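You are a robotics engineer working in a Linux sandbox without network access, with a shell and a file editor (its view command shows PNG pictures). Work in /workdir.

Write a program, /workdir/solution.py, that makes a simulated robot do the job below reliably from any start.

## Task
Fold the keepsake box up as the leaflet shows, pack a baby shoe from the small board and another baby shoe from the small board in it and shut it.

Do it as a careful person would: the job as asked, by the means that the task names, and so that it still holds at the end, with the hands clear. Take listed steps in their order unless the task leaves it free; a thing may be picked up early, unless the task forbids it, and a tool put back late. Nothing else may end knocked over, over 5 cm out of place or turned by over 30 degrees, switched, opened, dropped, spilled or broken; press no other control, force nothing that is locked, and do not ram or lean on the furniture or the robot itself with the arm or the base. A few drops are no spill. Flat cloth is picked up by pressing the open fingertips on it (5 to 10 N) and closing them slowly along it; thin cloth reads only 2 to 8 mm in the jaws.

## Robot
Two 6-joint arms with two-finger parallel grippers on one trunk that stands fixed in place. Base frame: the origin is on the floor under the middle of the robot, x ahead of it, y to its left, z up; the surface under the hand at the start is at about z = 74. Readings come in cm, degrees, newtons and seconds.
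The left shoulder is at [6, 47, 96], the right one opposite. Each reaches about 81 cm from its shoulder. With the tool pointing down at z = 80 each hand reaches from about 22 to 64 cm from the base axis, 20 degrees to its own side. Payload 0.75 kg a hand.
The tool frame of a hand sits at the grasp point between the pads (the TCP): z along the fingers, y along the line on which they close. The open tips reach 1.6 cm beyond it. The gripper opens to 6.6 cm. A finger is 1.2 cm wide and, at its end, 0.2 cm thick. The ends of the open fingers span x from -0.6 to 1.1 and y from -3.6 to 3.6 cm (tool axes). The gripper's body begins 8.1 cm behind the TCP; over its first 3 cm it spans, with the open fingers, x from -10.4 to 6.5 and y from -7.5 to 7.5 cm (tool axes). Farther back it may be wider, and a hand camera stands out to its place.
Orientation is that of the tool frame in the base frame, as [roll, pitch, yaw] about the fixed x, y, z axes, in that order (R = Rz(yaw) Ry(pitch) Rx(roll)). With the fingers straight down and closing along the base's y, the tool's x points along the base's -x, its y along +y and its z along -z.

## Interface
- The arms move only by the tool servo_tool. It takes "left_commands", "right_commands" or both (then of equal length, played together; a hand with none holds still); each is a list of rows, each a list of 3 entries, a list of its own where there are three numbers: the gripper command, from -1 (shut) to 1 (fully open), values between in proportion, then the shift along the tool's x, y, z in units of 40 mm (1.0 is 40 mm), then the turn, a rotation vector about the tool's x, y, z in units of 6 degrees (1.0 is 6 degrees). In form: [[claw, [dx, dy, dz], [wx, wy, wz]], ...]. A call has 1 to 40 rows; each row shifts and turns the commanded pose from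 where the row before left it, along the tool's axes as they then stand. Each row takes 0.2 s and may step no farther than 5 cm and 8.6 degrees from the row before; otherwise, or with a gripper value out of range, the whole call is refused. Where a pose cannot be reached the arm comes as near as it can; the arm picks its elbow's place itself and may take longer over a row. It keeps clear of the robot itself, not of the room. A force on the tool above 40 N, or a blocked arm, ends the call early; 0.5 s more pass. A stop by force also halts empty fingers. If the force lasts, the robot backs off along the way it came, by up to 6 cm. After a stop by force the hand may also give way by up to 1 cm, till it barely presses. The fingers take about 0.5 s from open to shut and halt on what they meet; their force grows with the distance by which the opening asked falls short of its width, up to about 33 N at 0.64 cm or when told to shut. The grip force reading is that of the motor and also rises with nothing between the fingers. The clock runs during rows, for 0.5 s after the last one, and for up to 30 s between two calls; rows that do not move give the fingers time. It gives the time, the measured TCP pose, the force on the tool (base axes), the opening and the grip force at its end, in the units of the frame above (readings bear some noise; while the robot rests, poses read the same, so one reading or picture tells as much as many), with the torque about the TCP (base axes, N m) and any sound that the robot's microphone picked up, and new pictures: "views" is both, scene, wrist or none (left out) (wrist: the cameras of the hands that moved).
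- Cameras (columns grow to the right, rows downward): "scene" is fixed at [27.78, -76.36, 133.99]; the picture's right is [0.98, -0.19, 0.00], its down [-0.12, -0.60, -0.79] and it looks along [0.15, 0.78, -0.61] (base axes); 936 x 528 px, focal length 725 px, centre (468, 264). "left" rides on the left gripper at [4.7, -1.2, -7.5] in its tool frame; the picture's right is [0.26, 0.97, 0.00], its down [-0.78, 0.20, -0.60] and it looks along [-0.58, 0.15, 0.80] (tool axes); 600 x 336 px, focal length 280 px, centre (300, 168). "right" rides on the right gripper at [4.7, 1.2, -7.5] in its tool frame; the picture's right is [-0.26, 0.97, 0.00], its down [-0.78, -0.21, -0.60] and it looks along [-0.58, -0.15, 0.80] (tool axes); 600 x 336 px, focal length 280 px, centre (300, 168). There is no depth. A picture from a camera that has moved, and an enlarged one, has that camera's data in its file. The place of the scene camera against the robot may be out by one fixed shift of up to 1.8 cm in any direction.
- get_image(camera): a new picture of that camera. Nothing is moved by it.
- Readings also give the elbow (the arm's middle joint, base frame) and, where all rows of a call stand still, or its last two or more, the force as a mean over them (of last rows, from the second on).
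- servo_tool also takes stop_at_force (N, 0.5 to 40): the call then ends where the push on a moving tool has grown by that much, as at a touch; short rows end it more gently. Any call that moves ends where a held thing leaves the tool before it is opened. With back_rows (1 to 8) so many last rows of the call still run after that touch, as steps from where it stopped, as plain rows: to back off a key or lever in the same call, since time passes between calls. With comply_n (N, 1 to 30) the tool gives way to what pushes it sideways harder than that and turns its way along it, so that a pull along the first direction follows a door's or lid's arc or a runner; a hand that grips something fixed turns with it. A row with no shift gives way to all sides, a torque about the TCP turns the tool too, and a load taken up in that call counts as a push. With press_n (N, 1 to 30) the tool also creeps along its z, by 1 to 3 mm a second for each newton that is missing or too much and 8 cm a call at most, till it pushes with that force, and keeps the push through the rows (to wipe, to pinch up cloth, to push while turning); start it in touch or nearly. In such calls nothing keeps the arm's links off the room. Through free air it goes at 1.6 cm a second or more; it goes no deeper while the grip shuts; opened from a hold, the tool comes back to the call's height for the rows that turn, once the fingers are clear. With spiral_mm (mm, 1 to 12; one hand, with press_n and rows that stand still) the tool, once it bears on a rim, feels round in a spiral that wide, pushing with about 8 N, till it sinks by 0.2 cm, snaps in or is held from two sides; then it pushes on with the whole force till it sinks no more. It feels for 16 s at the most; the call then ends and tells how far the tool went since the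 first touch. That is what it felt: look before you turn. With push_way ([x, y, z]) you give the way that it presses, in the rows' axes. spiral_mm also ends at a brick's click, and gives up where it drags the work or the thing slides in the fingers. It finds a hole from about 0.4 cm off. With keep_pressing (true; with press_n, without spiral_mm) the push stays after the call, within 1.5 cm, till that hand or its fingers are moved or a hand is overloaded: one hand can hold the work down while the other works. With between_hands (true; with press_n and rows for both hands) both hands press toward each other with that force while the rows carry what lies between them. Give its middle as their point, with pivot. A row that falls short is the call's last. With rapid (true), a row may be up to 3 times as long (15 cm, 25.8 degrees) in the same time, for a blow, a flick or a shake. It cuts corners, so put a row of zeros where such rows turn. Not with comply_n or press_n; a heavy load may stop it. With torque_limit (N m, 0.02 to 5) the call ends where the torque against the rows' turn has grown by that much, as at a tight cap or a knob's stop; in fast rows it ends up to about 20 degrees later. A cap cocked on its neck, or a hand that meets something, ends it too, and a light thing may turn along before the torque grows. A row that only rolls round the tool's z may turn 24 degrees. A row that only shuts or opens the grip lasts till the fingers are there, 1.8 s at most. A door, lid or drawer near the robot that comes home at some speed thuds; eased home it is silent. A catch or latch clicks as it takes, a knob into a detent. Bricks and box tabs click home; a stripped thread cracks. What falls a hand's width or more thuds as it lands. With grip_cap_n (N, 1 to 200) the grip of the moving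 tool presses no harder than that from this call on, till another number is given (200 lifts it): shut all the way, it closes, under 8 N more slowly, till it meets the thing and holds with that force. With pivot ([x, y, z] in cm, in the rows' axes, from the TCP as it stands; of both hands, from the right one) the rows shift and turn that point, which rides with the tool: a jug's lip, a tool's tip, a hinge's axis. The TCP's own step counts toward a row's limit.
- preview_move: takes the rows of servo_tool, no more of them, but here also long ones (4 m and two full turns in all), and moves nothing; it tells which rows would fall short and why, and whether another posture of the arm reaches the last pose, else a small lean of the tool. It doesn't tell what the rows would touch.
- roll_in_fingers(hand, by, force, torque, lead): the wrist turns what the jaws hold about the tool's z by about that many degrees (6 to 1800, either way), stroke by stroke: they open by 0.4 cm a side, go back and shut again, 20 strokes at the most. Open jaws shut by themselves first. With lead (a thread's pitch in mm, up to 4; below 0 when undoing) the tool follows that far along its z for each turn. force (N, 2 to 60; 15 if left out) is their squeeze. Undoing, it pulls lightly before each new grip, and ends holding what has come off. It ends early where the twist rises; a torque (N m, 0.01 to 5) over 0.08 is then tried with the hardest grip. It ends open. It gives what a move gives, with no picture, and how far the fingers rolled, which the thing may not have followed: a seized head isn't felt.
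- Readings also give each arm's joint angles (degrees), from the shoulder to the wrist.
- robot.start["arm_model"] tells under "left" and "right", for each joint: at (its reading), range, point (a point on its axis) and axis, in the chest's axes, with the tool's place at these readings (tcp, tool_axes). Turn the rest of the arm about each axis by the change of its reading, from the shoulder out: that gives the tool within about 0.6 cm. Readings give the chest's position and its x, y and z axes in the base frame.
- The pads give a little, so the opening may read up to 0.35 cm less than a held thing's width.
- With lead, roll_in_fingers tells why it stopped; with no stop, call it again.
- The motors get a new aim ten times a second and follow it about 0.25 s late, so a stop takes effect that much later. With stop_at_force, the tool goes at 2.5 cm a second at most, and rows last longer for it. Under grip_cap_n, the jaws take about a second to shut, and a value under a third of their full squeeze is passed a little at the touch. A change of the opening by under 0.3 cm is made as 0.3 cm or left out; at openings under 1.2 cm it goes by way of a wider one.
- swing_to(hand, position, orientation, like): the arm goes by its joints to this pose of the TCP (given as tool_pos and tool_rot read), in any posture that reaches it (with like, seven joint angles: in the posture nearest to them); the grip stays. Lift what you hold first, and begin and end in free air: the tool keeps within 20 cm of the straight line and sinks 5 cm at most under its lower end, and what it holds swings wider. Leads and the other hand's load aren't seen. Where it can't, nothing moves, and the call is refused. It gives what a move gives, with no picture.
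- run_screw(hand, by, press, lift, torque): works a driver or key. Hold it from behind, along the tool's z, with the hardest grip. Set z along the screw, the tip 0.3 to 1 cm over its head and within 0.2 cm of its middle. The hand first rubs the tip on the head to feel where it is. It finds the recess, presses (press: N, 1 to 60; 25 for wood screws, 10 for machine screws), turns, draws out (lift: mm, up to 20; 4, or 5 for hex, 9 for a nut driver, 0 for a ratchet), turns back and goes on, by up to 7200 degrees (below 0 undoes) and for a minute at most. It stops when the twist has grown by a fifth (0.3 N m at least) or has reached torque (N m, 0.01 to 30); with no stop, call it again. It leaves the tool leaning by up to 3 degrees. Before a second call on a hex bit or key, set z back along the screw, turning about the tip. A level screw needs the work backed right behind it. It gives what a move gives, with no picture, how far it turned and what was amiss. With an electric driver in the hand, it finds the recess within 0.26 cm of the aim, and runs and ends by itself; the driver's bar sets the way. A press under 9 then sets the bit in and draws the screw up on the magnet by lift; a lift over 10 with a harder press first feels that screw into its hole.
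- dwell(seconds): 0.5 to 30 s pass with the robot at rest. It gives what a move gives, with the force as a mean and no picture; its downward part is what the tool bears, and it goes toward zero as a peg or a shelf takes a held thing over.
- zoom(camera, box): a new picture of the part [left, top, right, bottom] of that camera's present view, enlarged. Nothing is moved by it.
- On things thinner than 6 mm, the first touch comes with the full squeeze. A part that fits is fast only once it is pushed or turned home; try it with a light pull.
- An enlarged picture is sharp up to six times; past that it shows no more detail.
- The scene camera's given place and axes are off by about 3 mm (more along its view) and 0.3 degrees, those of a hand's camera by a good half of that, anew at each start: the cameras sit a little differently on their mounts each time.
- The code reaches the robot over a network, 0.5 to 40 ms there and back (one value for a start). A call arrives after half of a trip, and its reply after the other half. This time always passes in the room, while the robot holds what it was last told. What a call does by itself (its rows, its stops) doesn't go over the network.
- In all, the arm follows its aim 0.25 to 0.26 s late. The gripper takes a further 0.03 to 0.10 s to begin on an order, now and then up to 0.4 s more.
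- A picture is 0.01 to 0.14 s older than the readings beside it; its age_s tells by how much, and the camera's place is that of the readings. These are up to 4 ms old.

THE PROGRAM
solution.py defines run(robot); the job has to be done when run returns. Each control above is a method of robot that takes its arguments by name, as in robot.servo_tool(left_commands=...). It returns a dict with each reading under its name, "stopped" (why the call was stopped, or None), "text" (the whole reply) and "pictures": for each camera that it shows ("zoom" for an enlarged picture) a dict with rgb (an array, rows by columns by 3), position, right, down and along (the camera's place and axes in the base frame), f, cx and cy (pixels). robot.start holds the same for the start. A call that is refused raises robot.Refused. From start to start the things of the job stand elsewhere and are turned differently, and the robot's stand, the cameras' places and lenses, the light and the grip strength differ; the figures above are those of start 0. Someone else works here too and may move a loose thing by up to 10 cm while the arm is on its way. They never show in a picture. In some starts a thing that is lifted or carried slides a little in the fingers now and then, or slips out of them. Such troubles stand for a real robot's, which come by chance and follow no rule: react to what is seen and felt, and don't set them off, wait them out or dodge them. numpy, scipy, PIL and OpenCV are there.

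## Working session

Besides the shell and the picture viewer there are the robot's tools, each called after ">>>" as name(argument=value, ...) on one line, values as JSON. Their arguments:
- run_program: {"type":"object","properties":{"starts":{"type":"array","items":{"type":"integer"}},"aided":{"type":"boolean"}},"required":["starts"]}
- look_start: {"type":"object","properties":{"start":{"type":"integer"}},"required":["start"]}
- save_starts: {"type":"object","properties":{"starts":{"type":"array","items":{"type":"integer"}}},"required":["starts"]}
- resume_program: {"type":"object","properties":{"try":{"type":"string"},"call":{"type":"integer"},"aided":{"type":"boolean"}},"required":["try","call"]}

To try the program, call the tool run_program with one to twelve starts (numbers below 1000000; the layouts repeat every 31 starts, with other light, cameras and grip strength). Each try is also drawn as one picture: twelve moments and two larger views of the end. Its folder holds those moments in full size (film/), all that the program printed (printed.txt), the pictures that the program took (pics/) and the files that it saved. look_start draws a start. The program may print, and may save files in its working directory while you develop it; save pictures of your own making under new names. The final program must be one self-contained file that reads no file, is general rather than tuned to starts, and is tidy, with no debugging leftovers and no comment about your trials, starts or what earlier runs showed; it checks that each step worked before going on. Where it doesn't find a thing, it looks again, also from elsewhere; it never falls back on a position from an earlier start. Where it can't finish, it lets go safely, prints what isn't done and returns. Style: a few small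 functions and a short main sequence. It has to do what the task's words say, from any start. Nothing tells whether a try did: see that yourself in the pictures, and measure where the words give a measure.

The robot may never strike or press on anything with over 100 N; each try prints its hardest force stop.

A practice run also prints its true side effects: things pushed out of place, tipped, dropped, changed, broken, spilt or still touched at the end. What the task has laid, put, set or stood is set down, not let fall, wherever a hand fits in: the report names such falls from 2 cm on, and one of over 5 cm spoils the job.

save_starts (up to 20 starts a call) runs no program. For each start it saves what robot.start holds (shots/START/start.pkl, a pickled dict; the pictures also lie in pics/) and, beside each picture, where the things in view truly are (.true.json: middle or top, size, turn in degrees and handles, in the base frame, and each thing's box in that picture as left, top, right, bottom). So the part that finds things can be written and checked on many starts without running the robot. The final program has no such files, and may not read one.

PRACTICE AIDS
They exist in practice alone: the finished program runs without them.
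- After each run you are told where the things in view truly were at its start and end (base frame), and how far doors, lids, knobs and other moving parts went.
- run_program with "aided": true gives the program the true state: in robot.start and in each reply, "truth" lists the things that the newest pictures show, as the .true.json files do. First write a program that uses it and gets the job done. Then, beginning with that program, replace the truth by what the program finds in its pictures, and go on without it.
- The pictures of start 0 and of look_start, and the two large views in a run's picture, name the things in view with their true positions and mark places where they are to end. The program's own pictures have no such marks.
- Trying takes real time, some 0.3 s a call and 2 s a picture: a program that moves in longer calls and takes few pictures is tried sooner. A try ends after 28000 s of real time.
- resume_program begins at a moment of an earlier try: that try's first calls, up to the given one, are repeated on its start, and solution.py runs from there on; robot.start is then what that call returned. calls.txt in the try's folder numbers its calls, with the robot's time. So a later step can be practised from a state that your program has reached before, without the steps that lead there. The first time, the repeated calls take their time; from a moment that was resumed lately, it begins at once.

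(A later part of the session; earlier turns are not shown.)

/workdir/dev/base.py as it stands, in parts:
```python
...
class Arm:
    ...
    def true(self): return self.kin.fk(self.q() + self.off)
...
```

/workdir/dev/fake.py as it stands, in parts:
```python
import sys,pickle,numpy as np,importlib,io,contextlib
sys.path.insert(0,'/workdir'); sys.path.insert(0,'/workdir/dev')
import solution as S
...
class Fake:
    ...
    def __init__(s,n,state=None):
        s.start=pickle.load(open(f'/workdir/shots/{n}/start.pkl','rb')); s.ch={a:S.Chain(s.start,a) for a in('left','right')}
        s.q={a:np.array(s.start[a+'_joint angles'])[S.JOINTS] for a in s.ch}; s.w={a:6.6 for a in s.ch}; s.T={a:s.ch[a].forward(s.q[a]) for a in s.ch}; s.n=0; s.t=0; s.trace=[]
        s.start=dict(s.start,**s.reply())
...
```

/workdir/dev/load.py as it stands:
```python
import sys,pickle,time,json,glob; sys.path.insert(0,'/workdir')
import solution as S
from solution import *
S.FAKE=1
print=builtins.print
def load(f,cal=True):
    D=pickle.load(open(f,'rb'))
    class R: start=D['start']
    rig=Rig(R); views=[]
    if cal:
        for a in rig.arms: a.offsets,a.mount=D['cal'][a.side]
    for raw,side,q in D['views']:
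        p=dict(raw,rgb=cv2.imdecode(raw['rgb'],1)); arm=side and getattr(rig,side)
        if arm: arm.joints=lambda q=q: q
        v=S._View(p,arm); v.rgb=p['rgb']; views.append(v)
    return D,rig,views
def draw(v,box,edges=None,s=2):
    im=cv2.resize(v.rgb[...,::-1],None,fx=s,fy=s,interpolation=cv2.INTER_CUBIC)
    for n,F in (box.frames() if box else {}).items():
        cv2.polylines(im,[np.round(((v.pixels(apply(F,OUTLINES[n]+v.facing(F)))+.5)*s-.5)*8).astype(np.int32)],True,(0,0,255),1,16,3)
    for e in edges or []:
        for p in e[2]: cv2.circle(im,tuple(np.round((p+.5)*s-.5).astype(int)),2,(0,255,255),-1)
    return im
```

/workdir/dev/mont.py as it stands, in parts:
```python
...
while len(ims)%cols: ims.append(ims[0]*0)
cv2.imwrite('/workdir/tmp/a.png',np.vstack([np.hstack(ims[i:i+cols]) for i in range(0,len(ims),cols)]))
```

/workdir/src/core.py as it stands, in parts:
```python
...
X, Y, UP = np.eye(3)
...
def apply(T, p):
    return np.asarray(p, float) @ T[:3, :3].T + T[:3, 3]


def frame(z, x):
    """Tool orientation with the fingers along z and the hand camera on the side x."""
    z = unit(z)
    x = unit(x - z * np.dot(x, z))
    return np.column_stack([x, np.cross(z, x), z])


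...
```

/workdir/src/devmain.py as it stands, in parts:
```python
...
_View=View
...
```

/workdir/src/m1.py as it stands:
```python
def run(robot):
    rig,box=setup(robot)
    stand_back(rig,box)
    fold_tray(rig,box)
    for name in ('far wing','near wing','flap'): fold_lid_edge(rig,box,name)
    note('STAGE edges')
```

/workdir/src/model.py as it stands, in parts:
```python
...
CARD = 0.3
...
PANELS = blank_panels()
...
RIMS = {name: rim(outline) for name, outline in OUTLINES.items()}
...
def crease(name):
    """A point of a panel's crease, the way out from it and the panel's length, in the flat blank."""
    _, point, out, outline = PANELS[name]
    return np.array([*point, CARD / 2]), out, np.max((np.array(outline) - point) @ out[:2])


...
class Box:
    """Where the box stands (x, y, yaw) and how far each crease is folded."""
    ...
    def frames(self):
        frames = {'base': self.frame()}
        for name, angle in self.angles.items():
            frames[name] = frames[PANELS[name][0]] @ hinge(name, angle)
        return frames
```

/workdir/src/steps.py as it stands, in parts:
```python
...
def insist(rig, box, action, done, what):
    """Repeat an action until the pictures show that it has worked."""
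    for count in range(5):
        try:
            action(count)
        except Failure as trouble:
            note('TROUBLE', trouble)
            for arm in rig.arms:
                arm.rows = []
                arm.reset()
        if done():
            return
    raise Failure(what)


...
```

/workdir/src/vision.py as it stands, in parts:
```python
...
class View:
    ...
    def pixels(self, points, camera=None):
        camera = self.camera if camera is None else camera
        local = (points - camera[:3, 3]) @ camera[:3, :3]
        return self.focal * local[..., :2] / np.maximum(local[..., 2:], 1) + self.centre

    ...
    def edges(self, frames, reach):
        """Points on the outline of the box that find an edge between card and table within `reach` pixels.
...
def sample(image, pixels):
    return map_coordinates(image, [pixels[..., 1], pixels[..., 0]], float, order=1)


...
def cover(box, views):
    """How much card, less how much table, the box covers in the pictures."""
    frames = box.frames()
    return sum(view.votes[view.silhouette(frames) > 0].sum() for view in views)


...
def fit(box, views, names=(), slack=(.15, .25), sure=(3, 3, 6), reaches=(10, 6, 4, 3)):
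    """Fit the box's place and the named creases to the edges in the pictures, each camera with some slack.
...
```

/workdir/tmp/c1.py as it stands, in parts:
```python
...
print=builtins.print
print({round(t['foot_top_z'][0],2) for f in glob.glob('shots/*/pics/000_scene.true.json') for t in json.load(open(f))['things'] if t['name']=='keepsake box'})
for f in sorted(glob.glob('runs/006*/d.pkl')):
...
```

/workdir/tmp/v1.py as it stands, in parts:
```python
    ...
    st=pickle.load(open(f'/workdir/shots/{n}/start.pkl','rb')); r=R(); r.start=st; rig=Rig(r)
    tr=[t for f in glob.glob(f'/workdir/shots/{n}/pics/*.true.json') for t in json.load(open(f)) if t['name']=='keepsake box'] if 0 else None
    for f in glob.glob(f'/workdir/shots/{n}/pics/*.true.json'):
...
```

>>> run_program(starts=[0], aided=true)

```text
start 0: the program ran to its end; ended at 1024 s after 626 calls; force stops 1, the hardest at 40 N; side effects: none; picture: runs/058_start0/film.png
truly, at the start (base frame, cm): keepsake box middle [41.0, -1.6, 74.1], turned -171.0 degrees; baby shoe middle [44.2, 27.9, 76.2], turned -68.0 degrees; keepsake box inside top [41.0, -1.8, 74.3], turned -171.0 degrees; baby shoe middle [30.9, 23.5, 76.2], turned -73.0 degrees; keepsake box right side middle [30.2, -3.4, 74.1], turned to -0.0 degrees (shut 90.0, open 0.0); keepsake box right back ear middle [32.0, -14.0, 74.1], turned to 0.0 degrees (shut 90.0, open 0.0); keepsake box back wall middle [42.8, -12.4, 74.1], turned to -0.0 degrees (shut 90.0, open 0.0); keepsake box right front ear middle [28.5, 7.2, 74.1], turned to -0.0 degrees (shut 90.0, open 0.0); keepsake box right lid wing middle [34.9, -24.6, 74.1], turned to 0.0 degrees (shut 90.0, open 0.0); keepsake box lid middle [44.5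, -22.6, 74.1], turned to 0.0 degrees (shut 90.0, open 0.0); keepsake box front wall middle [39.2, 9.2, 74.1], turned to -0.0 degrees (shut 90.0, open 0.0); keepsake box left side middle [51.8, 0.2, 74.1], turned to -0.0 degrees (shut 90.0, open 0.0); keepsake box left back ear middle [53.5, -10.4, 74.1], turned to 0.0 degrees (shut 90.0, open 0.0); keepsake box wall top middle [38.7, 12.2, 74.1], turned to -0.0 degrees (shut 90.0, open 0.0); small board middle [37.5, 25.8, 74.2], turned -71.0 degrees; keepsake box inner wall middle [38.2, 15.2, 74.1], turned to -0.0 degrees (shut 90.0, open 0.0)
truly, at the end (base frame, cm): keepsake box middle [32.1, 5.7, 74.2], turned -172.0 degrees; baby shoe middle [44.2, 27.9, 76.2], turned -68.0 degrees; keepsake box inside top [32.2, 5.5, 74.3], turned -172.0 degrees; baby shoe middle [30.9, 23.5, 76.2], turned -73.0 degrees; keepsake box inner wall middle [30.7, 15.8, 81.4], turned to 15.1 degrees (shut 90.0, open 0.0); keepsake box lid flap middle [36.6, -24.3, 76.0], turned to 52.2 degrees (shut 90.0, open 0.0); keepsake box wall top middle [30.4, 17.1, 78.7], turned to 53.8 degrees (shut 90.0, open 0.0); keepsake box right lid wing middle [27.8, -16.8, 76.3], turned to 92.2 degrees (shut 90.0, open 0.0); small board middle [37.5, 25.8, 74.2], turned -71.0 degrees; keepsake box front wall middle [30.7, 15.5, 76.3], turned to 50.4 degrees (shut 90.0, open 0.0); keepsake box left front ear middle [36.3, 14.5, 77.1], turned to 84.6 degrees (shut 90.0, open 0.0); keepsake box lid middle [35.3, -15.4, 74.1], turned to 0.0 degrees (shut 90.0, open 0.0); keepsake box left lid wing middle [42.7, -14.6, 76.3], turned to 97.6 degrees (shut 90.0, open 0.0); keepsake box right front ear middle [25.8, 12.7, 77.0], turned to 89.2 degrees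 (shut 90.0, open 0.0); keepsake box right back ear middle [24.4, -6.1, 76.9], turned to -24.1 degrees (shut 90.0, open 0.0); keepsake box left side middle [40.4, 6.9, 76.9], turned to 86.8 degrees (shut 90.0, open 0.0)
truly, parts that move: keepsake box right side turns from 90 (shut) to 0 (open) degrees: -0 at the start, -0 to 152.2 on the way, 89 at the end; keepsake box right back ear turns from 90 (shut) to 0 (open) degrees: 0 at the start, -49.4 to 0.1 on the way, -24.1 at the end; keepsake box back wall turns from 90 (shut) to 0 (open) degrees: -0 at the start, -1.8 to 0.4 on the way, -0.1 at the end; keepsake box right front ear turns from 90 (shut) to 0 (open) degrees: -0 at the start, -49.5 to 152.7 on the way, 89.2 at the end; keepsake box right lid wing turns from 90 (shut) to 0 (open) degrees: 0 at the start, 0 to 160.9 on the way, 92.2 at the end; keepsake box lid turns from 90 (shut) to 0 (open) degrees: 0 at the start, -0.2 to 0.3 on the way, 0 at the end; keepsake box front wall turns from 90 (shut) to 0 (open) degrees: -0 at the start, -0.4 to 90.6 on the way, 50.4 at the end; keepsake box left side turns from 90 (shut) to 0 (open) degrees: -0 at the start, -0 to 147 on the way, 86.8 at the end
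```

```bash
cd /workdir; cut -c1-200 runs/058_start0/log.txt | head -110
```

```text
#20 calibrated 1191 0.99 [41.2 -1.6  9.2] [ 1.1  0.5 -0.9 -2.4 -0.6 -0.1] [-0.8  0.  -0.5  1.7  1.1 -2.6]
#24 look stand_back [160, 230] [41.2 -1.6  9.2] moved [ 0. -0.  0.] err [ 0.2 -0.   0.2]
#28 look approach [33, 230] [41.2 -1.6  9.2] moved [-0.  0.  0.] err [0.2 0.  0.2]
#40 look stand_back [163, 213] [36.  -8.5  5.6] moved [1.  0.5 5.6] err [ 0.2 -0.1 -0.4]
#44 look approach [26, 212] [36.  -8.4  5.7] moved [0. 0. 0.] err [ 0.2 -0.  -0.3]
#53 look stand_back [160, 197] [35.6 -8.9  3.2] moved [0.6 0.1 3.2] err [ 0.3 -0.  -0.8]
#57 look approach [46, 190] [35.5 -8.9  3.2] moved [-0.  0. -0.] err [ 0.2 -0.  -0.8]
#60 look action [187] [35.6 -9.   3.2] moved [ 0.1 -0.  -0. ] err [ 0.2 -0.1 -0.8]
#61 down [11.  -2.9  0.5] F[-9.1 -8.7 21.3] w6.42  [35.4, -8.9, 4.0]
#62 push [10.8 -2.9  0.4] F[ 7.7 -2.6 12.8] w6.61  [35.4, -8.9, 4.0]
#82 walked g0.67 [ 9.7 -2.3  1.3] F[11.5  2.4 -0.2] w6.61 fw=2 [34.9, -9.0, 2.0]
#104 peak153 lead-1.20 miss0.26 [ 0.8 -4.1  3.1] F[-1.  -2.3 14.6] w6.57 fw=147 [34.4, -9.2, -1.0]
#110 look stand_back [143, 162] [34.5 -9.3 -1.2] moved [-0.6 -0.3 -4.4] err [ 0.1 -0.1 -0.2] far wall:91>87(87) !far front ear:0(-13) !far back ear:0(-13)
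#114 look approach [36, 163] [34.5 -9.2 -1.2] moved [-0.   0.1  0.1] err [ 0.1  0.  -0.2] !far front ear:0(-13) !far back ear:0(-13)
STOP 120 stopped in row 4 (right hand): the force on the tool passed its limit at 40 N (the readings are from after the stop); the commanded pose is now the me
#120 TROUBLE a move was stopped: stopped in row 4 (right hand): the force on the tool passed its limit at 40 N (the readings are from after the stop); the commanded pose is now the measured one
#124 look stand_back [144, 153] [39.2 -8.4 -7.1] moved [-1.3 -0.2  4.9] err [ 0.1 -0.1 -0.1] near wall:0>-1(0) !far front ear:0(-13) !far back ear:0(-13)
#128 look approach [27, 155] [39.2 -8.4 -7.2] moved [-0.   0.1 -0. ] err [ 0.1 -0.1 -0.2] !far front ear:0(-13) !far back ear:0(-13)
#137 look stand_back [137, 154] [40.  -8.6 -9.3] moved [-0.5 -0.4  2.7] err [ 0.2 -0.1 -0.3] !far front ear:0(-13) !far back ear:0(-13)
#141 look approach [139, 39] [40.  -8.6 -9. ] moved [0.1 0.  0.2] err [ 0.2 -0.1 -0. ] !far front ear:0(-13) !far back ear:0(-13)
#144 look action [132] [40.2 -8.5 -9. ] moved [0.2 0.1 0. ] err [ 0.3 -0.1  0. ] !far front ear:0(-13) !far back ear:0(-13)
#146 down [-11.4   2.7   0.2] F[-0.8  0.8  8.9] w6.61  [39.9, -8.4, -9.0]
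#147 push [-10.5   2.6   0.3] F[-9.3  4.5 -1.7] w6.61 nw=1 [39.9, -8.5, -9.0]
#167 walked g0.81 [-9.6  2.2  1.2] F[-8.   1.3  0.5] w6.61 nw=11 [40.5, -8.6, -11.0]
#189 peak153 lead-0.32 miss0.09 [-0.9  4.2  2.9] F[ 0.2 -5.   5.7] w6.61 nw=151 [40.6, -8.6, -12.0]
#195 look stand_back [192, 148] [ 40.6  -8.8 -12.1] moved [-0.2 -0.2 -3.1] err [ 0.1 -0.1 -0.1] near wall:91>89(89) !far front ear:0(-13) !far back ear:0(-13) !near front ear:0(-25) !near back ear:0(-
#195 STAGE sides
#199 look approach [59, 146] [ 40.7  -8.8 -12.3] moved [ 0.1 -0.  -0.2] err [ 0.2 -0.1 -0.3] !far front ear:0(-13) !far back ear:0(-13) !near front ear:0(-25) !near back ear:0(-25)
#209 look stand_back [161, 161] [40.1 -5.2 -4.9] moved [ 2.1 -0.7 -4.9] err [ 0.2 -0.1  0.1] !far front ear:0(-13) !far back ear:0(-13) !near front ear:0(-25) !near back ear:0(-25)
#213 look approach [65, 162] [40.1 -5.2 -4.8] moved [-0.1 -0.1  0.1] err [ 0.2 -0.1  0.2] !far front ear:0(-13) !far back ear:0(-13) !near front ear:0(-25) !near back ear:0(-25)
#222 look stand_back [141, 164] [39.2 -4.8 -2.9] moved [ 1.2 -0.3 -2.9] err [ 0.2 -0.1  0.1] !far front ear:0(-13) !far back ear:0(-13) !near front ear:0(-25) !near back ear:0(-24)
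#226 look approach [39, 165] [39.1 -4.8 -2.8] moved [-0.1 -0.   0.1] err [ 0.1 -0.1  0.2] !far front ear:0(-13) !far back ear:0(-13) !near front ear:0(-25) !near back ear:0(-24)
#235 look stand_back [140, 161] [39.1 -4.7 -2.3] moved [ 1.1 -0.2 -2.3] err [ 0.3 -0.1 -0.3] !far front ear:0(-13) !far back ear:0(-13) !near front ear:0(-24) !near back ear:0(-24)
#239 look approach [37, 159] [39.  -4.7 -2.1] moved [-0.1 -0.   0.1] err [ 0.2 -0.1 -0.1] !far front ear:0(-13) !far back ear:0(-13) !near front ear:0(-24) !near back ear:0(-24)
#248 look stand_back [144, 165] [38.5 -4.6 -1.4] moved [ 0.5 -0.1 -1.4] err [ 0.2 -0.1 -0.4] !far front ear:0(-13) !far back ear:0(-13) !near front ear:0(-24) !near back ear:0(-24)
#248 TROUBLE the box does not slide into place
#252 look stand_back [145, 170] [38.6 -4.6 -1.4] moved [ 0. -0.  0.] err [ 0.3 -0.1 -0.4] near wall:89>88(88) !far front ear:0(-13) !far back ear:0(-13) !near front ear:0(-24) !near back ear:0(-24)
#256 look approach [142, 33] [38.5 -4.6 -1.4] moved [-0.1  0.   0.1] err [ 0.2 -0.1 -0.4] !far front ear:0(-13) !far back ear:0(-13) !near front ear:0(-24) !near back ear:0(-24)
#259 look action [137] [38.6 -4.6 -1.4] moved [0.1 0.  0. ] err [ 0.3 -0.1 -0.4] !far front ear:0(-13) !far back ear:0(-13) !near front ear:0(-24) !near back ear:0(-24)
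#260 around [-8.  11.6  3.2] F[-0.5 -0.4  1.1] w6.61 nfe=-24 nw=88 [38.3, -4.5, -1.0]
#261 clamp [-8.2 11.7  3.1] F[-2.3  2.5  5. ] w0.19 nw=89 [38.3, -4.5, -1.0]
#263 peak155 [-6.6  4.3  3.1] F[ 0.2 -0.1  3.1] w0.19 nfe=153 nw=88 [38.3, -4.5, -1.0]
#264 open [-4.6  7.7  3. ] F[ 2.7 -2.4 -1.6] w3.99 nfe=90 nw=88 [38.3, -4.5, -1.0]
#270 look stand_back [161, 181] [38.6 -4.6 -1.5] moved [-0.   0.  -0.1] err [ 0.3 -0.1 -0.5] near wall:88>88(88) !far front ear:0(-13) !far back ear:0(-13) !near back ear:0(-24)
#274 look approach [29, 182] [38.5 -4.6 -1.5] moved [-0.1 -0.   0. ] err [ 0.2 -0.1 -0.5] !far front ear:0(-13) !far back ear:0(-13) !near back ear:0(-24)
#286 look stand_back [155, 152] [ 33.9 -14.7   1.5] moved [0.4 0.8 1.5] err [ 0.2 -0.  -0.5] !far front ear:0(-13) !far back ear:0(-13) !near back ear:0(-24)
#290 look approach [30, 155] [ 33.9 -14.8   1.6] moved [-0.  -0.1  0. ] err [ 0.2 -0.1 -0.4] !far front ear:0(-13) !far back ear:0(-13) !near back ear:0(-24)
#293 look action [154] [ 34.  -14.8   1.4] moved [ 0.1 -0.  -0.1] err [ 0.3 -0.1 -0.6] !far front ear:0(-13) !far back ear:0(-13) !near back ear:0(-24)
#294 around [ 8.1 11.3  2.2] F[-1.9 -1.1  1.3] w6.61 ffe=-13 fw=86 [33.7, -14.7, 2.0]
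#295 clamp [ 8.  11.3  1.8] F[0.1 0.4 2.2] w0.19 fw=86 [33.7, -14.7, 2.0]
#297 peak155 [6.5 6.  3.5] F[-1.2  7.9 -1. ] w0.53 tilt=9 ffe=138 fw=76 [34.2, -14.7, 3.0]
#298 open [5.  7.7 3.6] F[-2.5 -3.   0.9] w3.99 ffe=81 fw=74 [33.3, -15.1, 1.0]
#304 look stand_back [173, 152] [ 33.5 -15.1   0.4] moved [-0.5 -0.2 -1. ] err [ 0.2 -0.1 -0.6] far wall:87>73(74) !far front ear:92(81) !far back ear:0(-13) !near back ear:0(-24)
#308 look approach [30, 153] [ 33.5 -15.1   0.4] moved [-0. -0. -0.] err [ 0.2 -0.1 -0.6] !far front ear:92(81) !far back ear:0(-13) !near back ear:0(-24)
#311 look action [145] [ 33.5 -15.1   0.4] moved [ 0. -0. -0.] err [ 0.2 -0.1 -0.6] !far front ear:92(81) !far back ear:0(-13) !near back ear:0(-24)
#312 around [  9.1 -11.5   2.8] F[0.8 0.1 1.2] w6.57 fbe=-13 fw=74 [33.3, -15.0, 1.0]
#313 clamp [  8.9 -11.5   2.6] F[0.3 0.  3.4] w0.19 fw=72 [33.3, -15.0, 1.0]
#315 peak155 [ 7.2 -4.3  3.3] F[-2.7 -2.4  3.6] w0.27 fbe=149 fw=68 [33.4, -15.0, 1.0]
#316 open [ 5.5 -7.9  4. ] F[ 2.   1.1 -1.4] w3.99 fbe=88 fw=71 [33.4, -15.0, 1.0]
#322 look stand_back [174, 173] [ 33.5 -15.    0.5] moved [0.  0.1 0.2] err [ 0.2 -0.1 -0.5] far wall:73>71(71) !far front ear:92(81) !near back ear:0(-24)
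#322 STAGE ears
#326 look approach [17, 169] [ 33.5 -15.    0.6] moved [-0. -0.  0.] err [ 0.2 -0.1 -0.4] !far front ear:92(81) !near back ear:0(-24)
#337 look stand_back [164, 188] [35.  -9.1  0.9] moved [ 0.  -0.6  0.9] err [ 0.2 -0.1 -0.1] !far front ear:92(81) !near back ear:0(-24)
#341 look approach [170, 31] [35.  -8.9  1.1] moved [-0.   0.1  0.2] err [0.2 0.1 0.1] !far front ear:92(81) !near back ear:0(-24)
#344 look steady [144] [35.1 -9.   1.1] moved [ 0.1 -0.1 -0. ] err [ 0.2 -0.1  0.1] !far front ear:92(81) !near back ear:0(-24)
#345 down [ 1.3 18.2  0.2] F[-1.3  1.2  7.2] w6.57  [34.9, -8.9, 1.0]
#346 push [ 1.2 16.4  0.5] F[-1.   8.5 -0.9] w6.61  [34.9, -8.9, 1.0]
#348 LOST 0.4 4 5 11 ahead1.06 g0.72 [ 0.6 15.4  0.6] F[-3.5  4.4  5.3] w6.61  [34.9, -8.9, 1.0]
#348 TROUBLE the finger slipped off the inner
#352 look stand_back [166, 183] [34.5 -9.5  0.9] moved [-0.6 -0.5 -0.2] err [ 0.2 -0.1 -0.1] front:0>-1(0) top:0>2(-0) !far front ear:92(81) !near back ear:0(-24)
#356 look approach [157, 33] [34.5 -9.3  1. ] moved [0.  0.1 0.1] err [0.2 0.1 0. ] !far front ear:92(81) !near back ear:0(-24)
#359 look steady [139] [34.6 -9.5  1. ] moved [ 0.1 -0.2 -0.1] err [ 0.3 -0.1 -0. ] !far front ear:92(81) !near back ear:0(-24)
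#360 down [ 1.5 17.4  0.2] F[-0.4 -0.3  5.2] w6.61  [34.3, -9.4, 1.0]
#361 push [ 1.6 16.4  0.3] F[-0.9  9.7 -1.7] w6.61  [34.4, -9.4, 1.0]
#403 peak178 lead0.07 miss-0.23 [-3.3  1.5  7.4] F[ 1.1 -2.5  6.2] w3.95 inner=14 top=69 front=90 [34.4, -9.6, 1.0]
#409 look stand_back [105, 142] [34.7 -9.7  0.8] moved [ 0.2 -0.2 -0.2] err [ 0.2 -0.1 -0.2] front:46>50(50) top:44>35(33) !far wall:71(86) !far front ear:92(84) !near back ear:0(-24)
#413 look approach [75, 10] [33.4 -9.6  2.6] moved [-1.4  0.1  1.8] err [-1.1 -0.   1.6] !far wall:71(86) !far front ear:92(84) !near back ear:0(-24)
#416 look latch [76] [34.7 -9.7  0.8] moved [ 1.3 -0.1 -1.8] err [ 0.2 -0.2 -0.2] !far wall:71(86) !far front ear:92(84) !near back ear:0(-24)
#417 over [-4.  16.4  7.4] F[ 0.9 -1.4  2.1] w6.61 inner=1 top=33 fw=86 nw=88 front=50 nfe=90 ffe=84 [34.5, -9.5, 1.0]
#418 roll[59.8 47.6  2.5 18.6  0. ] lead[-0.   0.   0.2] [-4.  12.   7.6] F[-1.8  2.1  1.3] w6.57 inner=2 top=36 fw=84 nfe=90 front=68 nw=88 ffe=86 [34.5, -9.5, 1.0]
#419 roll[70.  60.   5.  18.6  0. ] lead[0.  0.1 0.2] [-4.   9.3  7.2] F[-1.1  3.4  1.9] w6.61 top=44 inner=3 nfe=90 front=82 fw=84 nw=88 ffe=88 [34.5, -9.5, 1.0]
#420 roll[75.  67.5  6.5 18.6  0. ] lead[0.  0.2 0.1] [-4.   8.1  6.4] F[-0.2  3.6  2.1] w6.61 top=52 inner=5 nfe=90 front=86 fw=84 nw=88 ffe=89 [34.5, -9.5, 1.0]
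#421 roll[80.  75.   8.  18.6  0. ] lead[0.  0.2 0. ] [-4.   7.2  5.6] F[-1.4  3.4  3.4] w6.61 top=60 nfe=90 inner=7 front=90 fw=85 ffe=96 nw=88 [34.5, -9.5, 1.0]
#422 roll[81.  80.   9.  18.6  0.5] lead[0.1 0.1 0.1] [-4.   6.9  5. ] F[-1.7  4.7  4. ] w6.0 nfe=90 top=69 inner=10 front=90 fw=86 nw=88 ffe=96 [34.5, -9.5, 1.0]
#423 roll[82.  85.  10.  18.6  1. ] lead[0.1 0.1 0.2] [-4.   6.5  4.9] F[-1.3  2.4  2.5] w5.51 nfe=90 top=78 inner=11 front=90 fw=87 nw=89 ffe=97 [34.5, -9.5, 1.0]
#424 roll[86.  86.5 10.  18.6  1. ] lead[0.  0.  0.4] [-4.   6.3  4.5] F[0.1 4.5 3.7] w5.47 nfe=90 top=86 inner=10 front=90 fw=89 nw=89 ffe=95 [34.5, -9.5, 1.0]
#425 roll[90.  88.  10.  18.6  1. ] lead[0.1 0.1 0.5] [-4.1  5.8  4.5] F[-1.4  3.7  2.4] w5.47 nfe=90 inner=10 top=89 front=90 fw=89 nw=89 ffe=95 [34.5, -9.5, 1.0]
#426 roll[90.  90.3 20.  18.7  1. ] lead[0.1 0.2 0.5] [-4.1  5.8  3.9] F[-2.1  4.6  4.9] w5.21 nfe=90 inner=13 top=96 front=90 fw=90 nw=90 ffe=94 [34.5, -9.5, 1.0]
#427 roll[90.  92.7 30.  18.7  1. ] lead[0.2 0.2 0.5] [-4.   6.   3.1] F[-1.7  3.3  4.6] w4.9 nfe=90 inner=22 top=98 front=90 nw=90 fw=90 ffe=93 [34.5, -9.5, 1.0]
STOP 428 stopped in row 2 (left hand): the held thing left the tool; the commanded pose is now the measured one
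#428 TROUBLE a move was stopped: stopped in row 2 (left hand): the held thing left the tool; the commanded pose is now the measured one
#432 look stand_back [115, 114] [ 34.5 -10.7   1.8] moved [-0.2 -1.   1. ] err [ 0.1  0.3 -0.2] !front:90(52) !top:95(54) !inner:40(15) !far wall:71(90) !far front ear:92(85) !near back ear:0(-24)
#432 STAGE front
#436 look approach [115, 31] [ 34.5 -10.5   2. ] moved [0.  0.2 0.3] err [0.1 0.5 0. ] !front:90(52) !top:95(54) !inner:40(15) !far wall:71(87) !far front ear:92(85) !near back ear:0(-24)
#442 look stand_back [128, 134] [33.4  7.1 -0.3] moved [ 0.4  0.1 -0.3] err [ 0.3  0.4 -0.3] !front:90(51) !top:95(54) !inner:40(15) !far wall:71(87) !far front ear:92(85) !near back ear:0(-24)
#446 look approach [33, 121] [33.4  6.7 -0.5] moved [ 0.  -0.5 -0.2] err [ 0.3 -0.  -0.5] !front:90(51) !top:95(54) !inner:40(15) !far wall:71(87) !far front ear:92(85) !near back ear:0(-24)
#449 look action [122] [33.5  6.9 -0.6] moved [ 0.1  0.2 -0.1] err [ 0.4  0.2 -0.6] !front:90(51) !top:95(54) !inner:40(15) !far wall:71(87) !far front ear:92(85) !near back ear:0(-24)
#450 down [ 10.1 -22.9   0.4] F[-3.4 -3.4 10.7] w6.54  [33.1, 6.7, 0.0]
#451 push [  9.3 -22.9   0.4] F[ 6.  -1.1  8.2] w6.61  [33.1, 6.7, 0.0]
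#471 walked g1.15 [  8.  -22.7   1.4] F[10.8  1.1 -3.4] w6.61 fwg=13 [33.2, 6.6, -2.0]
#493 peak160 lead-1.20 miss0.51 [  1.  -23.9   2.1] F[-1.3 -0.4  3. ] w6.57 fwg=164 [33.2, 6.6, -2.0]
#499 look stand_back [128, 133] [33.5  7.  -2.7] moved [ 1.   0.1 -2.2] err [ 0.3  0.4 -0.7] far wing:96>98(98) !front:90(51) !top:95(54) !inner:40(15) !far wall:71(87) !far front ear:92(85) !near bac
#503 look approach [141, 29] [33.5  7.1 -2.5] moved [-0.   0.1  0.2] err [ 0.3  0.5 -0.5] !front:90(51) !top:95(54) !inner:40(15) !far wall:71(87) !far front ear:92(85) !near back ear:0(-24)
#509 look stand_back [112, 206] [32.3  5.4 21.2] moved [-0.2  0.   0.2] err [-0.2  0.4  0.2] !front:90(51) !top:95(54) !inner:40(15) !far wall:71(87) !far front ear:92(85) !near back ear:0(-24)
#513 look approach [30, 147] [32.8  5.  20.9] moved [ 0.5 -0.4 -0.3] err [ 0.3 -0.  -0.1] !front:90(51) !top:95(54) !inner:40(15) !far wall:71(87) !far front ear:92(85) !near back ear:0(-24)
#516 look action [164] [32.9  5.  21. ] moved [ 0.1 -0.   0. ] err [ 0.3  0.1 -0. ] !front:90(51) !top:95(54) !inner:40(15) !far wall:71(87) !far front ear:92(85) !near back ear:0(-24)
#517 down [-10.1 -23.1   0.4] F[ 1.3 -1.1 11.9] w6.54  [32.6, 4.9, 21.0]
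#518 push [ -9.  -23.1   0.5] F[-7.9 -3.3 -1. ] w6.61 nwg=2 [32.7, 5.0, 22.0]
#538 walked g1.23 [ -8.  -22.4   1.3] F[-9.2 -4.5  0.2] w6.61 nwg=12 [32.8, 5.2, 23.0]
#560 peak160 lead-0.53 miss-0.09 [ -1.1 -23.9   2.5] F[-3.9 -1.7  2.9] w6.57 nwg=156 [32.8, 5.2, 23.0]
```

```bash
cd /workdir; cat > dev/show.py <<'E'
sys_path=__import__('sys').path.insert(0,'/workdir/dev')
from load import *
# show.py mode look files...   mode: raw|got|true
ims=[]
for f in sys.argv[2:]:
    D,rig,views=load(f); box=Box(D['got'][0]); box.angles.update(D['got'][1])
    if sys.argv[1]=='true': box.angles.update({k:v for k,v in D['truth'].items() if k in box.angles})
    for v in views:
        im=draw(v,None if sys.argv[1]=='raw' else box,None if sys.argv[1]=='raw' else list(v.edges(box.frames(),3)),s=4/3); ims.append(im)
if len(ims)%2: ims.append(ims[0]*0)
cv2.imwrite('/workdir/tmp/a.png',np.vstack([np.hstack(ims[i:i+2]) for i in range(0,len(ims),2)]))
E
python3 dev/show.py raw runs/058_start0/look0{322,409,499}.pkl
```

```text
(no output)
```

View /workdir/tmp/a.png

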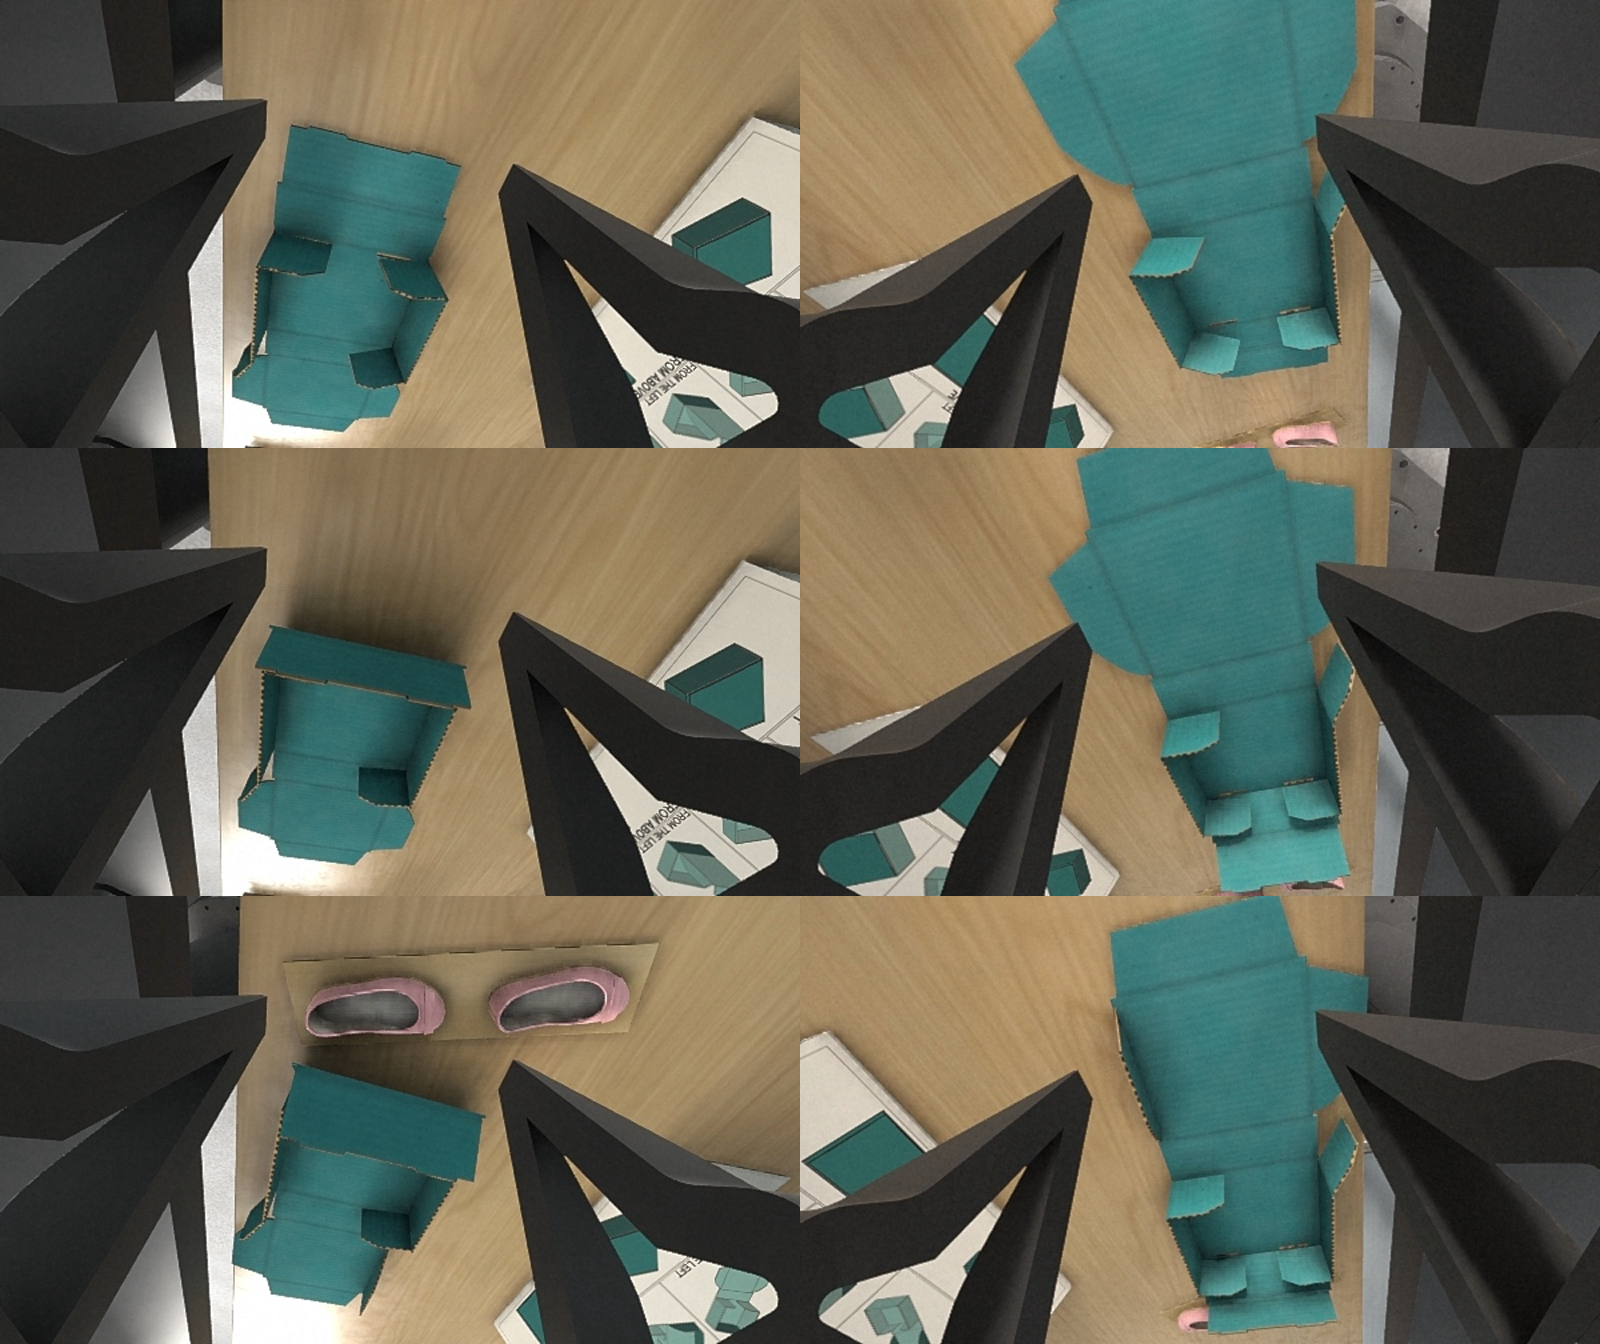

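```bash
cd /workdir; cat > tmp/r1.py <<'E'
sys_path=__import__('sys').path.insert(0,'/workdir/dev')
from load import *
def ridge(v,F,name):
    pts,out=RIMS[name]; p,o,_=crease(name); keep=out@o>-.5
    pts,out=pts[keep]+CARD/2*UP,out[keep]
    P=apply(F,pts); at=v.pixels(P); run=v.pixels(apply(F,pts+.1*np.cross(UP,out)))-at
    n=run[:,::-1]*[1,-1]/(np.linalg.norm(run,axis=1,keepdims=True)+1e-9)
    g=sample(v.green,at[:,None]+np.array([-3.5,0,3.5])[:,None]*n[:,None])
    face=np.einsum('ij,ij->i',out@F[:3,:3].T,v.camera[:3,3]-P)>0
    side=np.minimum(g[:,0],g[:,2])
    return np.sum(np.clip(side-g[:,1],0,.1)*face*(side>.09))
for f in ['0252','0270','0304','0322','0337','0409','0499']:
    D,rig,views=load(f'runs/058_start0/look{f}.pkl'); box=Box(D['got'][0]); box.angles.update({k:v for k,v in D['truth'].items() if k in box.angles})
    fit(box,views)
    for name in [n for n in PANELS if 'ear' in n]:
        A=np.arange(-30,131,5); t=box.angles[name]; R=[];C=[]
        for a in A:
            box.angles[name]=a; R.append(sum(ridge(v,box.frame(name),name) for v in views)); C.append(cover(box,views))
        box.angles[name]=t; C=np.array(C)-max(C)
        print(f,name[:1]+name.split()[1][0],round(t),'ridge',A[np.argmax(R)],' '.join(f'{10*r:.0f}' for r in R),'| cover',' '.join(f'{c:.0f}' for c in C[::3]))
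E
python3 tmp/r1.py
```

```text
0252 ff -13 ridge 15 0 0 0 0 0 0 0 0 0 1 1 0 0 0 0 0 0 0 0 0 0 1 0 0 0 0 0 0 0 0 0 0 0 | cover -162 0 -110 -203 -244 -228 -217 -216 -215 -211 -207
0252 fb -13 ridge 120 0 0 0 0 0 0 0 0 0 1 1 0 0 0 0 0 0 0 0 0 0 0 0 0 0 0 0 0 0 1 1 1 0 | cover -124 0 -52 -109 -120 -118 -123 -123 -123 -124 -124
0252 nw 88 ridge 100 0 0 0 0 0 0 0 0 0 0 0 0 0 0 0 0 0 0 0 0 0 0 1 1 0 0 5 3 1 1 1 1 1 | cover -774 -1098 -1302 -1422 -1426 -1262 -924 -480 0 -413 -601
0252 nw 1 ridge 25 0 0 0 0 0 0 0 0 1 2 3 3 2 0 0 0 0 0 0 0 0 0 0 0 0 0 0 1 0 0 0 1 0 | cover -140 -45 0 -30 -56 -130 -235 -322 -488 -576 -576
0252 nf -24 ridge 10 0 0 0 0 0 0 0 0 1 0 0 0 0 0 1 0 0 0 1 0 0 0 0 0 0 0 0 0 0 0 0 0 0 | cover -33 -89 -191 -234 -219 -211 -203 -203 -200 -206 -207
0252 nb -24 ridge -25 3 4 3 2 1 1 0 0 1 0 0 0 0 0 0 0 0 0 0 0 0 0 0 0 0 0 0 0 0 0 0 0 0 | cover -30 -74 -153 -170 -170 -175 -175 -175 -182 -182 -182
0270 ff -13 ridge 20 0 0 0 0 0 0 0 0 0 0 1 0 0 0 0 0 0 0 0 0 0 0 0 0 0 0 0 0 0 0 0 0 0 | cover -161 0 -103 -196 -246 -222 -214 -214 -214 -210 -213
0270 fb -13 ridge 120 0 0 0 0 0 0 0 0 0 1 0 0 0 0 0 0 0 0 0 0 0 0 0 0 0 0 0 0 0 1 1 1 0 | cover -128 0 -78 -130 -132 -132 -132 -132 -132 -133 -132
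0270 nw 88 ridge 105 0 0 0 0 0 0 0 0 0 0 0 0 0 0 0 0 0 0 0 0 0 0 0 1 1 0 2 3 1 1 1 1 1 | cover -1038 -1279 -1471 -1524 -1469 -1262 -897 -421 0 -283 -376
0270 nw 1 ridge 25 0 0 0 0 0 0 0 0 0 1 2 3 3 0 0 0 0 0 0 0 0 0 0 0 0 0 0 0 0 0 0 0 1 | cover -141 -45 0 -20 -62 -132 -254 -345 -507 -636 -636
0270 nf 90 ridge 95 0 0 0 0 0 0 0 0 0 0 0 0 0 0 0 0 0 0 0 0 0 0 0 0 4 7 4 2 1 1 1 0 0 | cover -296 -243 -86 -25 -20 -13 -3 -1 0 -2 -6
0270 nb -24 ridge -25 3 5 3 2 1 1 0 0 1 0 0 0 0 0 0 0 0 0 0 0 0 0 0 0 0 0 0 0 0 0 0 0 0 | cover -20 -72 -142 -164 -166 -166 -166 -166 -166 -172 -172
0304 ff 81 ridge 85 0 0 0 0 0 0 0 0 0 0 0 0 0 0 0 0 0 0 0 0 0 2 6 11 3 1 1 1 1 0 0 0 0 | cover -390 -318 -215 -110 -37 -40 -14 0 -4 -14 -26
0304 fb -13 ridge 130 0 0 0 0 0 0 0 0 0 0 0 0 0 0 0 0 0 0 0 0 0 0 0 0 0 0 0 0 0 0 0 0 1 | cover -143 0 -71 -156 -235 -248 -251 -251 -251 -251 -251
0304 nw 88 ridge 105 0 0 0 0 0 0 0 0 0 0 0 0 0 0 0 0 0 0 0 0 0 0 0 1 0 0 4 4 1 1 1 1 1 | cover -872 -1014 -1064 -1028 -1001 -938 -700 -342 0 -334 -389
0304 nw 1 ridge 30 0 0 0 1 1 1 1 1 0 0 1 2 3 1 0 0 0 0 0 0 0 0 0 0 0 0 0 0 0 0 0 0 0 | cover -274 -96 -5 -62 -39 -58 -228 -512 -852 -1018 -1018
0304 nf 90 ridge 95 0 0 0 0 0 0 0 0 0 0 0 0 0 0 0 0 0 0 0 0 0 0 0 1 4 7 4 3 2 1 0 0 0 | cover -349 -232 -92 -27 -8 -5 -3 -0 0 -0 -7
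0304 nb -24 ridge -25 3 4 3 2 1 0 0 0 0 0 0 0 0 0 0 0 0 0 0 0 0 0 0 0 0 0 0 0 0 0 0 0 0 | cover 0 -34 -89 -113 -101 -101 -100 -104 -104 -104 -113
0322 ff 81 ridge 85 0 0 0 0 0 0 0 0 0 0 0 0 0 0 0 0 0 0 0 0 1 2 7 10 3 1 1 1 0 0 1 1 0 | cover -400 -340 -242 -130 -42 -38 -16 0 -10 -22 -40
0322 fb 88 ridge 85 0 0 0 0 0 0 0 0 0 0 0 0 0 0 0 0 0 0 1 1 2 5 7 7 7 5 2 1 1 1 1 0 0 | cover -414 -361 -251 -138 -46 -2 -1 -0 0 0 0
0322 nw 88 ridge 100 0 0 0 0 0 0 0 0 0 0 0 0 0 0 0 0 0 0 0 0 0 0 0 1 0 0 4 2 0 1 1 0 0 | cover -995 -1144 -1191 -1161 -1100 -1026 -757 -344 0 -298 -354
0322 nw 1 ridge 35 0 0 0 1 0 0 0 0 0 0 0 1 3 4 1 0 0 0 0 0 0 0 0 0 0 0 0 0 0 0 0 0 0 | cover -276 -91 0 -41 -50 -82 -270 -562 -930 -1076 -1076
0322 nf 90 ridge 95 0 0 0 0 0 0 0 0 0 0 0 0 0 0 0 0 0 0 0 0 0 0 0 1 4 7 4 3 1 1 0 0 0 | cover -350 -219 -75 -20 -6 -4 -1 -0 -1 -3 -3
0322 nb -24 ridge -25 2 5 5 2 1 1 0 0 1 1 0 0 0 0 0 0 0 0 0 0 0 0 0 0 0 0 0 0 0 0 0 0 0 | cover 0 -41 -123 -137 -126 -125 -129 -129 -137 -137 -137
0337 ff 81 ridge 80 0 0 0 0 0 0 0 0 0 0 0 0 0 0 0 0 0 0 0 0 1 2 12 6 2 1 0 0 0 0 0 0 0 | cover -446 -382 -284 -151 -51 -33 -17 -2 -3 -14 -31
0337 fb 88 ridge 85 0 0 0 0 0 0 0 0 0 0 0 0 0 0 0 0 0 0 0 0 1 4 6 8 7 5 2 1 1 1 1 0 0 | cover -373 -312 -205 -99 -24 -14 -12 -4 -3 -4 -4
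0337 nw 88 ridge 100 0 0 0 0 0 0 0 0 0 0 0 0 0 0 0 0 0 0 0 0 0 0 0 1 0 0 4 3 0 1 1 1 1 | cover -970 -1205 -1384 -1466 -1435 -1223 -873 -416 0 -320 -400
0337 nw 1 ridge 20 0 0 0 0 0 0 0 0 1 1 3 2 0 0 0 0 0 0 0 0 0 0 0 0 0 0 1 1 0 0 0 1 1 | cover -182 -65 0 -32 -45 -138 -321 -500 -751 -900 -904
0337 nf 90 ridge 90 0 0 0 0 0 0 0 0 0 0 0 0 0 0 0 0 0 0 0 0 0 0 0 1 7 6 3 2 1 0 0 0 0 | cover -270 -207 -94 -18 -14 -5 -0 0 -2 -3 -3
0337 nb -24 ridge -25 2 4 3 1 1 0 0 0 1 0 0 0 0 0 0 0 0 0 0 0 0 0 0 0 0 0 0 0 0 0 0 0 0 | cover -20 -100 -159 -174 -174 -174 -174 -174 -179 -186 -186
0409 ff 84 ridge 90 0 0 0 0 0 0 0 0 0 0 1 1 0 0 0 0 0 0 0 1 1 2 4 8 9 3 2 1 1 0 0 0 0 | cover -246 -176 -119 -56 -14 -30 -18 -1 -1 0 -1
0409 fb 88 ridge 85 0 0 0 0 0 0 0 0 0 0 0 0 0 0 0 0 0 0 1 2 3 4 6 9 7 6 4 2 1 2 1 0 0 | cover -332 -222 -122 -32 -10 -10 -2 -2 -2 -1 -1
0409 nw 88 ridge 100 0 0 0 0 0 0 0 0 0 0 0 0 0 0 0 0 0 0 0 0 0 0 0 1 0 0 4 2 1 1 1 1 1 | cover -975 -1209 -1410 -1500 -1441 -1214 -851 -388 0 -270 -357
0409 nw 1 ridge 25 0 0 0 0 0 0 0 0 0 1 2 3 0 0 0 0 0 0 0 0 0 0 0 0 0 0 1 1 0 0 0 0 0 | cover -192 -58 -2 -34 -44 -141 -324 -534 -857 -948 -951
0409 nf 90 ridge 90 0 0 0 0 0 0 0 0 0 0 0 0 0 0 0 0 0 0 0 0 1 2 2 3 9 6 1 1 0 0 0 0 0 | cover -250 -186 -91 -25 -34 -41 -27 -0 -2 -2 -2
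0409 nb -24 ridge -20 2 4 4 2 1 1 1 0 1 0 0 0 0 0 0 0 0 0 0 0 0 0 0 0 0 0 0 0 0 0 0 0 0 | cover -31 -91 -163 -172 -172 -172 -172 -176 -183 -183 -183
0499 ff 85 ridge 85 0 0 0 0 0 0 0 0 0 0 0 0 1 0 0 0 0 0 0 0 1 1 3 3 2 1 1 0 0 0 0 0 1 | cover -189 -169 -129 -74 -29 -27 -20 0 0 -0 -0
0499 fb 87 ridge 80 0 0 0 0 0 0 0 0 0 0 0 0 0 0 0 0 0 0 0 0 0 0 4 4 4 4 2 1 1 1 1 0 0 | cover -291 -201 -128 -44 -30 -18 -8 -3 0 -2 -9
0499 nw 89 ridge 105 0 0 0 0 0 0 0 0 0 0 0 0 0 0 0 0 0 0 0 0 0 1 1 1 1 0 2 2 1 1 0 1 0 | cover -1097 -1353 -1418 -1409 -1355 -1246 -928 -474 0 -174 -279
0499 nw 1 ridge 35 0 0 0 0 0 0 0 0 0 0 0 1 2 6 5 2 0 0 0 0 0 0 0 0 0 0 0 1 0 0 0 0 0 | cover -140 -51 0 -14 -50 -116 -235 -343 -493 -653 -653
0499 nf 89 ridge 90 0 0 0 0 0 0 0 0 0 0 0 0 0 0 0 0 0 0 0 0 1 1 1 2 3 2 1 0 0 0 0 0 0 | cover -304 -170 -49 -14 -57 -64 -30 -0 0 0 -2
0499 nb -24 ridge -20 2 6 7 3 2 1 1 0 1 0 0 0 0 0 0 0 0 0 0 0 0 0 0 0 0 0 0 0 0 0 0 0 0 | cover -40 -68 -150 -166 -166 -173 -173 -178 -178 -178 -179
```

```bash
cd /workdir; cat > tmp/lf.py <<'E'
sys_path=__import__('sys').path.insert(0,'/workdir/dev')
from load import *
ims=[]
for n in range(31):
    T={}
    for f in glob.glob(f'shots/{n}/pics/*.true.json'):
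        for t in json.load(open(f))['things']: T[t['name']]=t
    b=T['keepsake box']; l=T.get('keepsake box leaflet')
    st=pickle.load(open(f'shots/{n}/start.pkl','rb')); v=S._View(st['pictures']['scene'])
    Xg,Yg=np.meshgrid(np.arange(80,10,-1/3),np.arange(45,-50,-1/3),indexing='ij'); P=np.stack([Xg,Yg,0*Xg+74],-1); px=v.pixels(P).astype('f4')
    im=cv2.remap(st['pictures']['scene']['rgb'][...,::-1].copy(),px[...,0],px[...,1],1)
    for x in (50,55,60): cv2.line(im,(0,(80-x)*3),(400,(80-x)*3),(0,0,255),1)
    cv2.putText(im,str(n),(3,18),0,.7,(0,255,255),2); ims.append((b['centre'][0],im))
    if l: print(n,b['centre'][:2],l['centre'],l['size'],l['yaw'],l['tilt'],l['foot_top_z'])
ims=[i for _,i in sorted(ims,key=lambda t:t[0])][:15]
cv2.imwrite('tmp/a.png',np.vstack([np.hstack(ims[i:i+5]) for i in range(0,15,5)]))
E
python3 tmp/lf.py
```

```text
2 [45.6, -9.7] [76.3, 13.4, 87.3] [42.0, 19.3, 26.5] -91.0 0 [74.0, 100.5]
23 [41.4, -10.1] [70.0, -3.3, 87.3] [42.0, 19.3, 26.5] -87.0 0 [74.0, 100.5]
```

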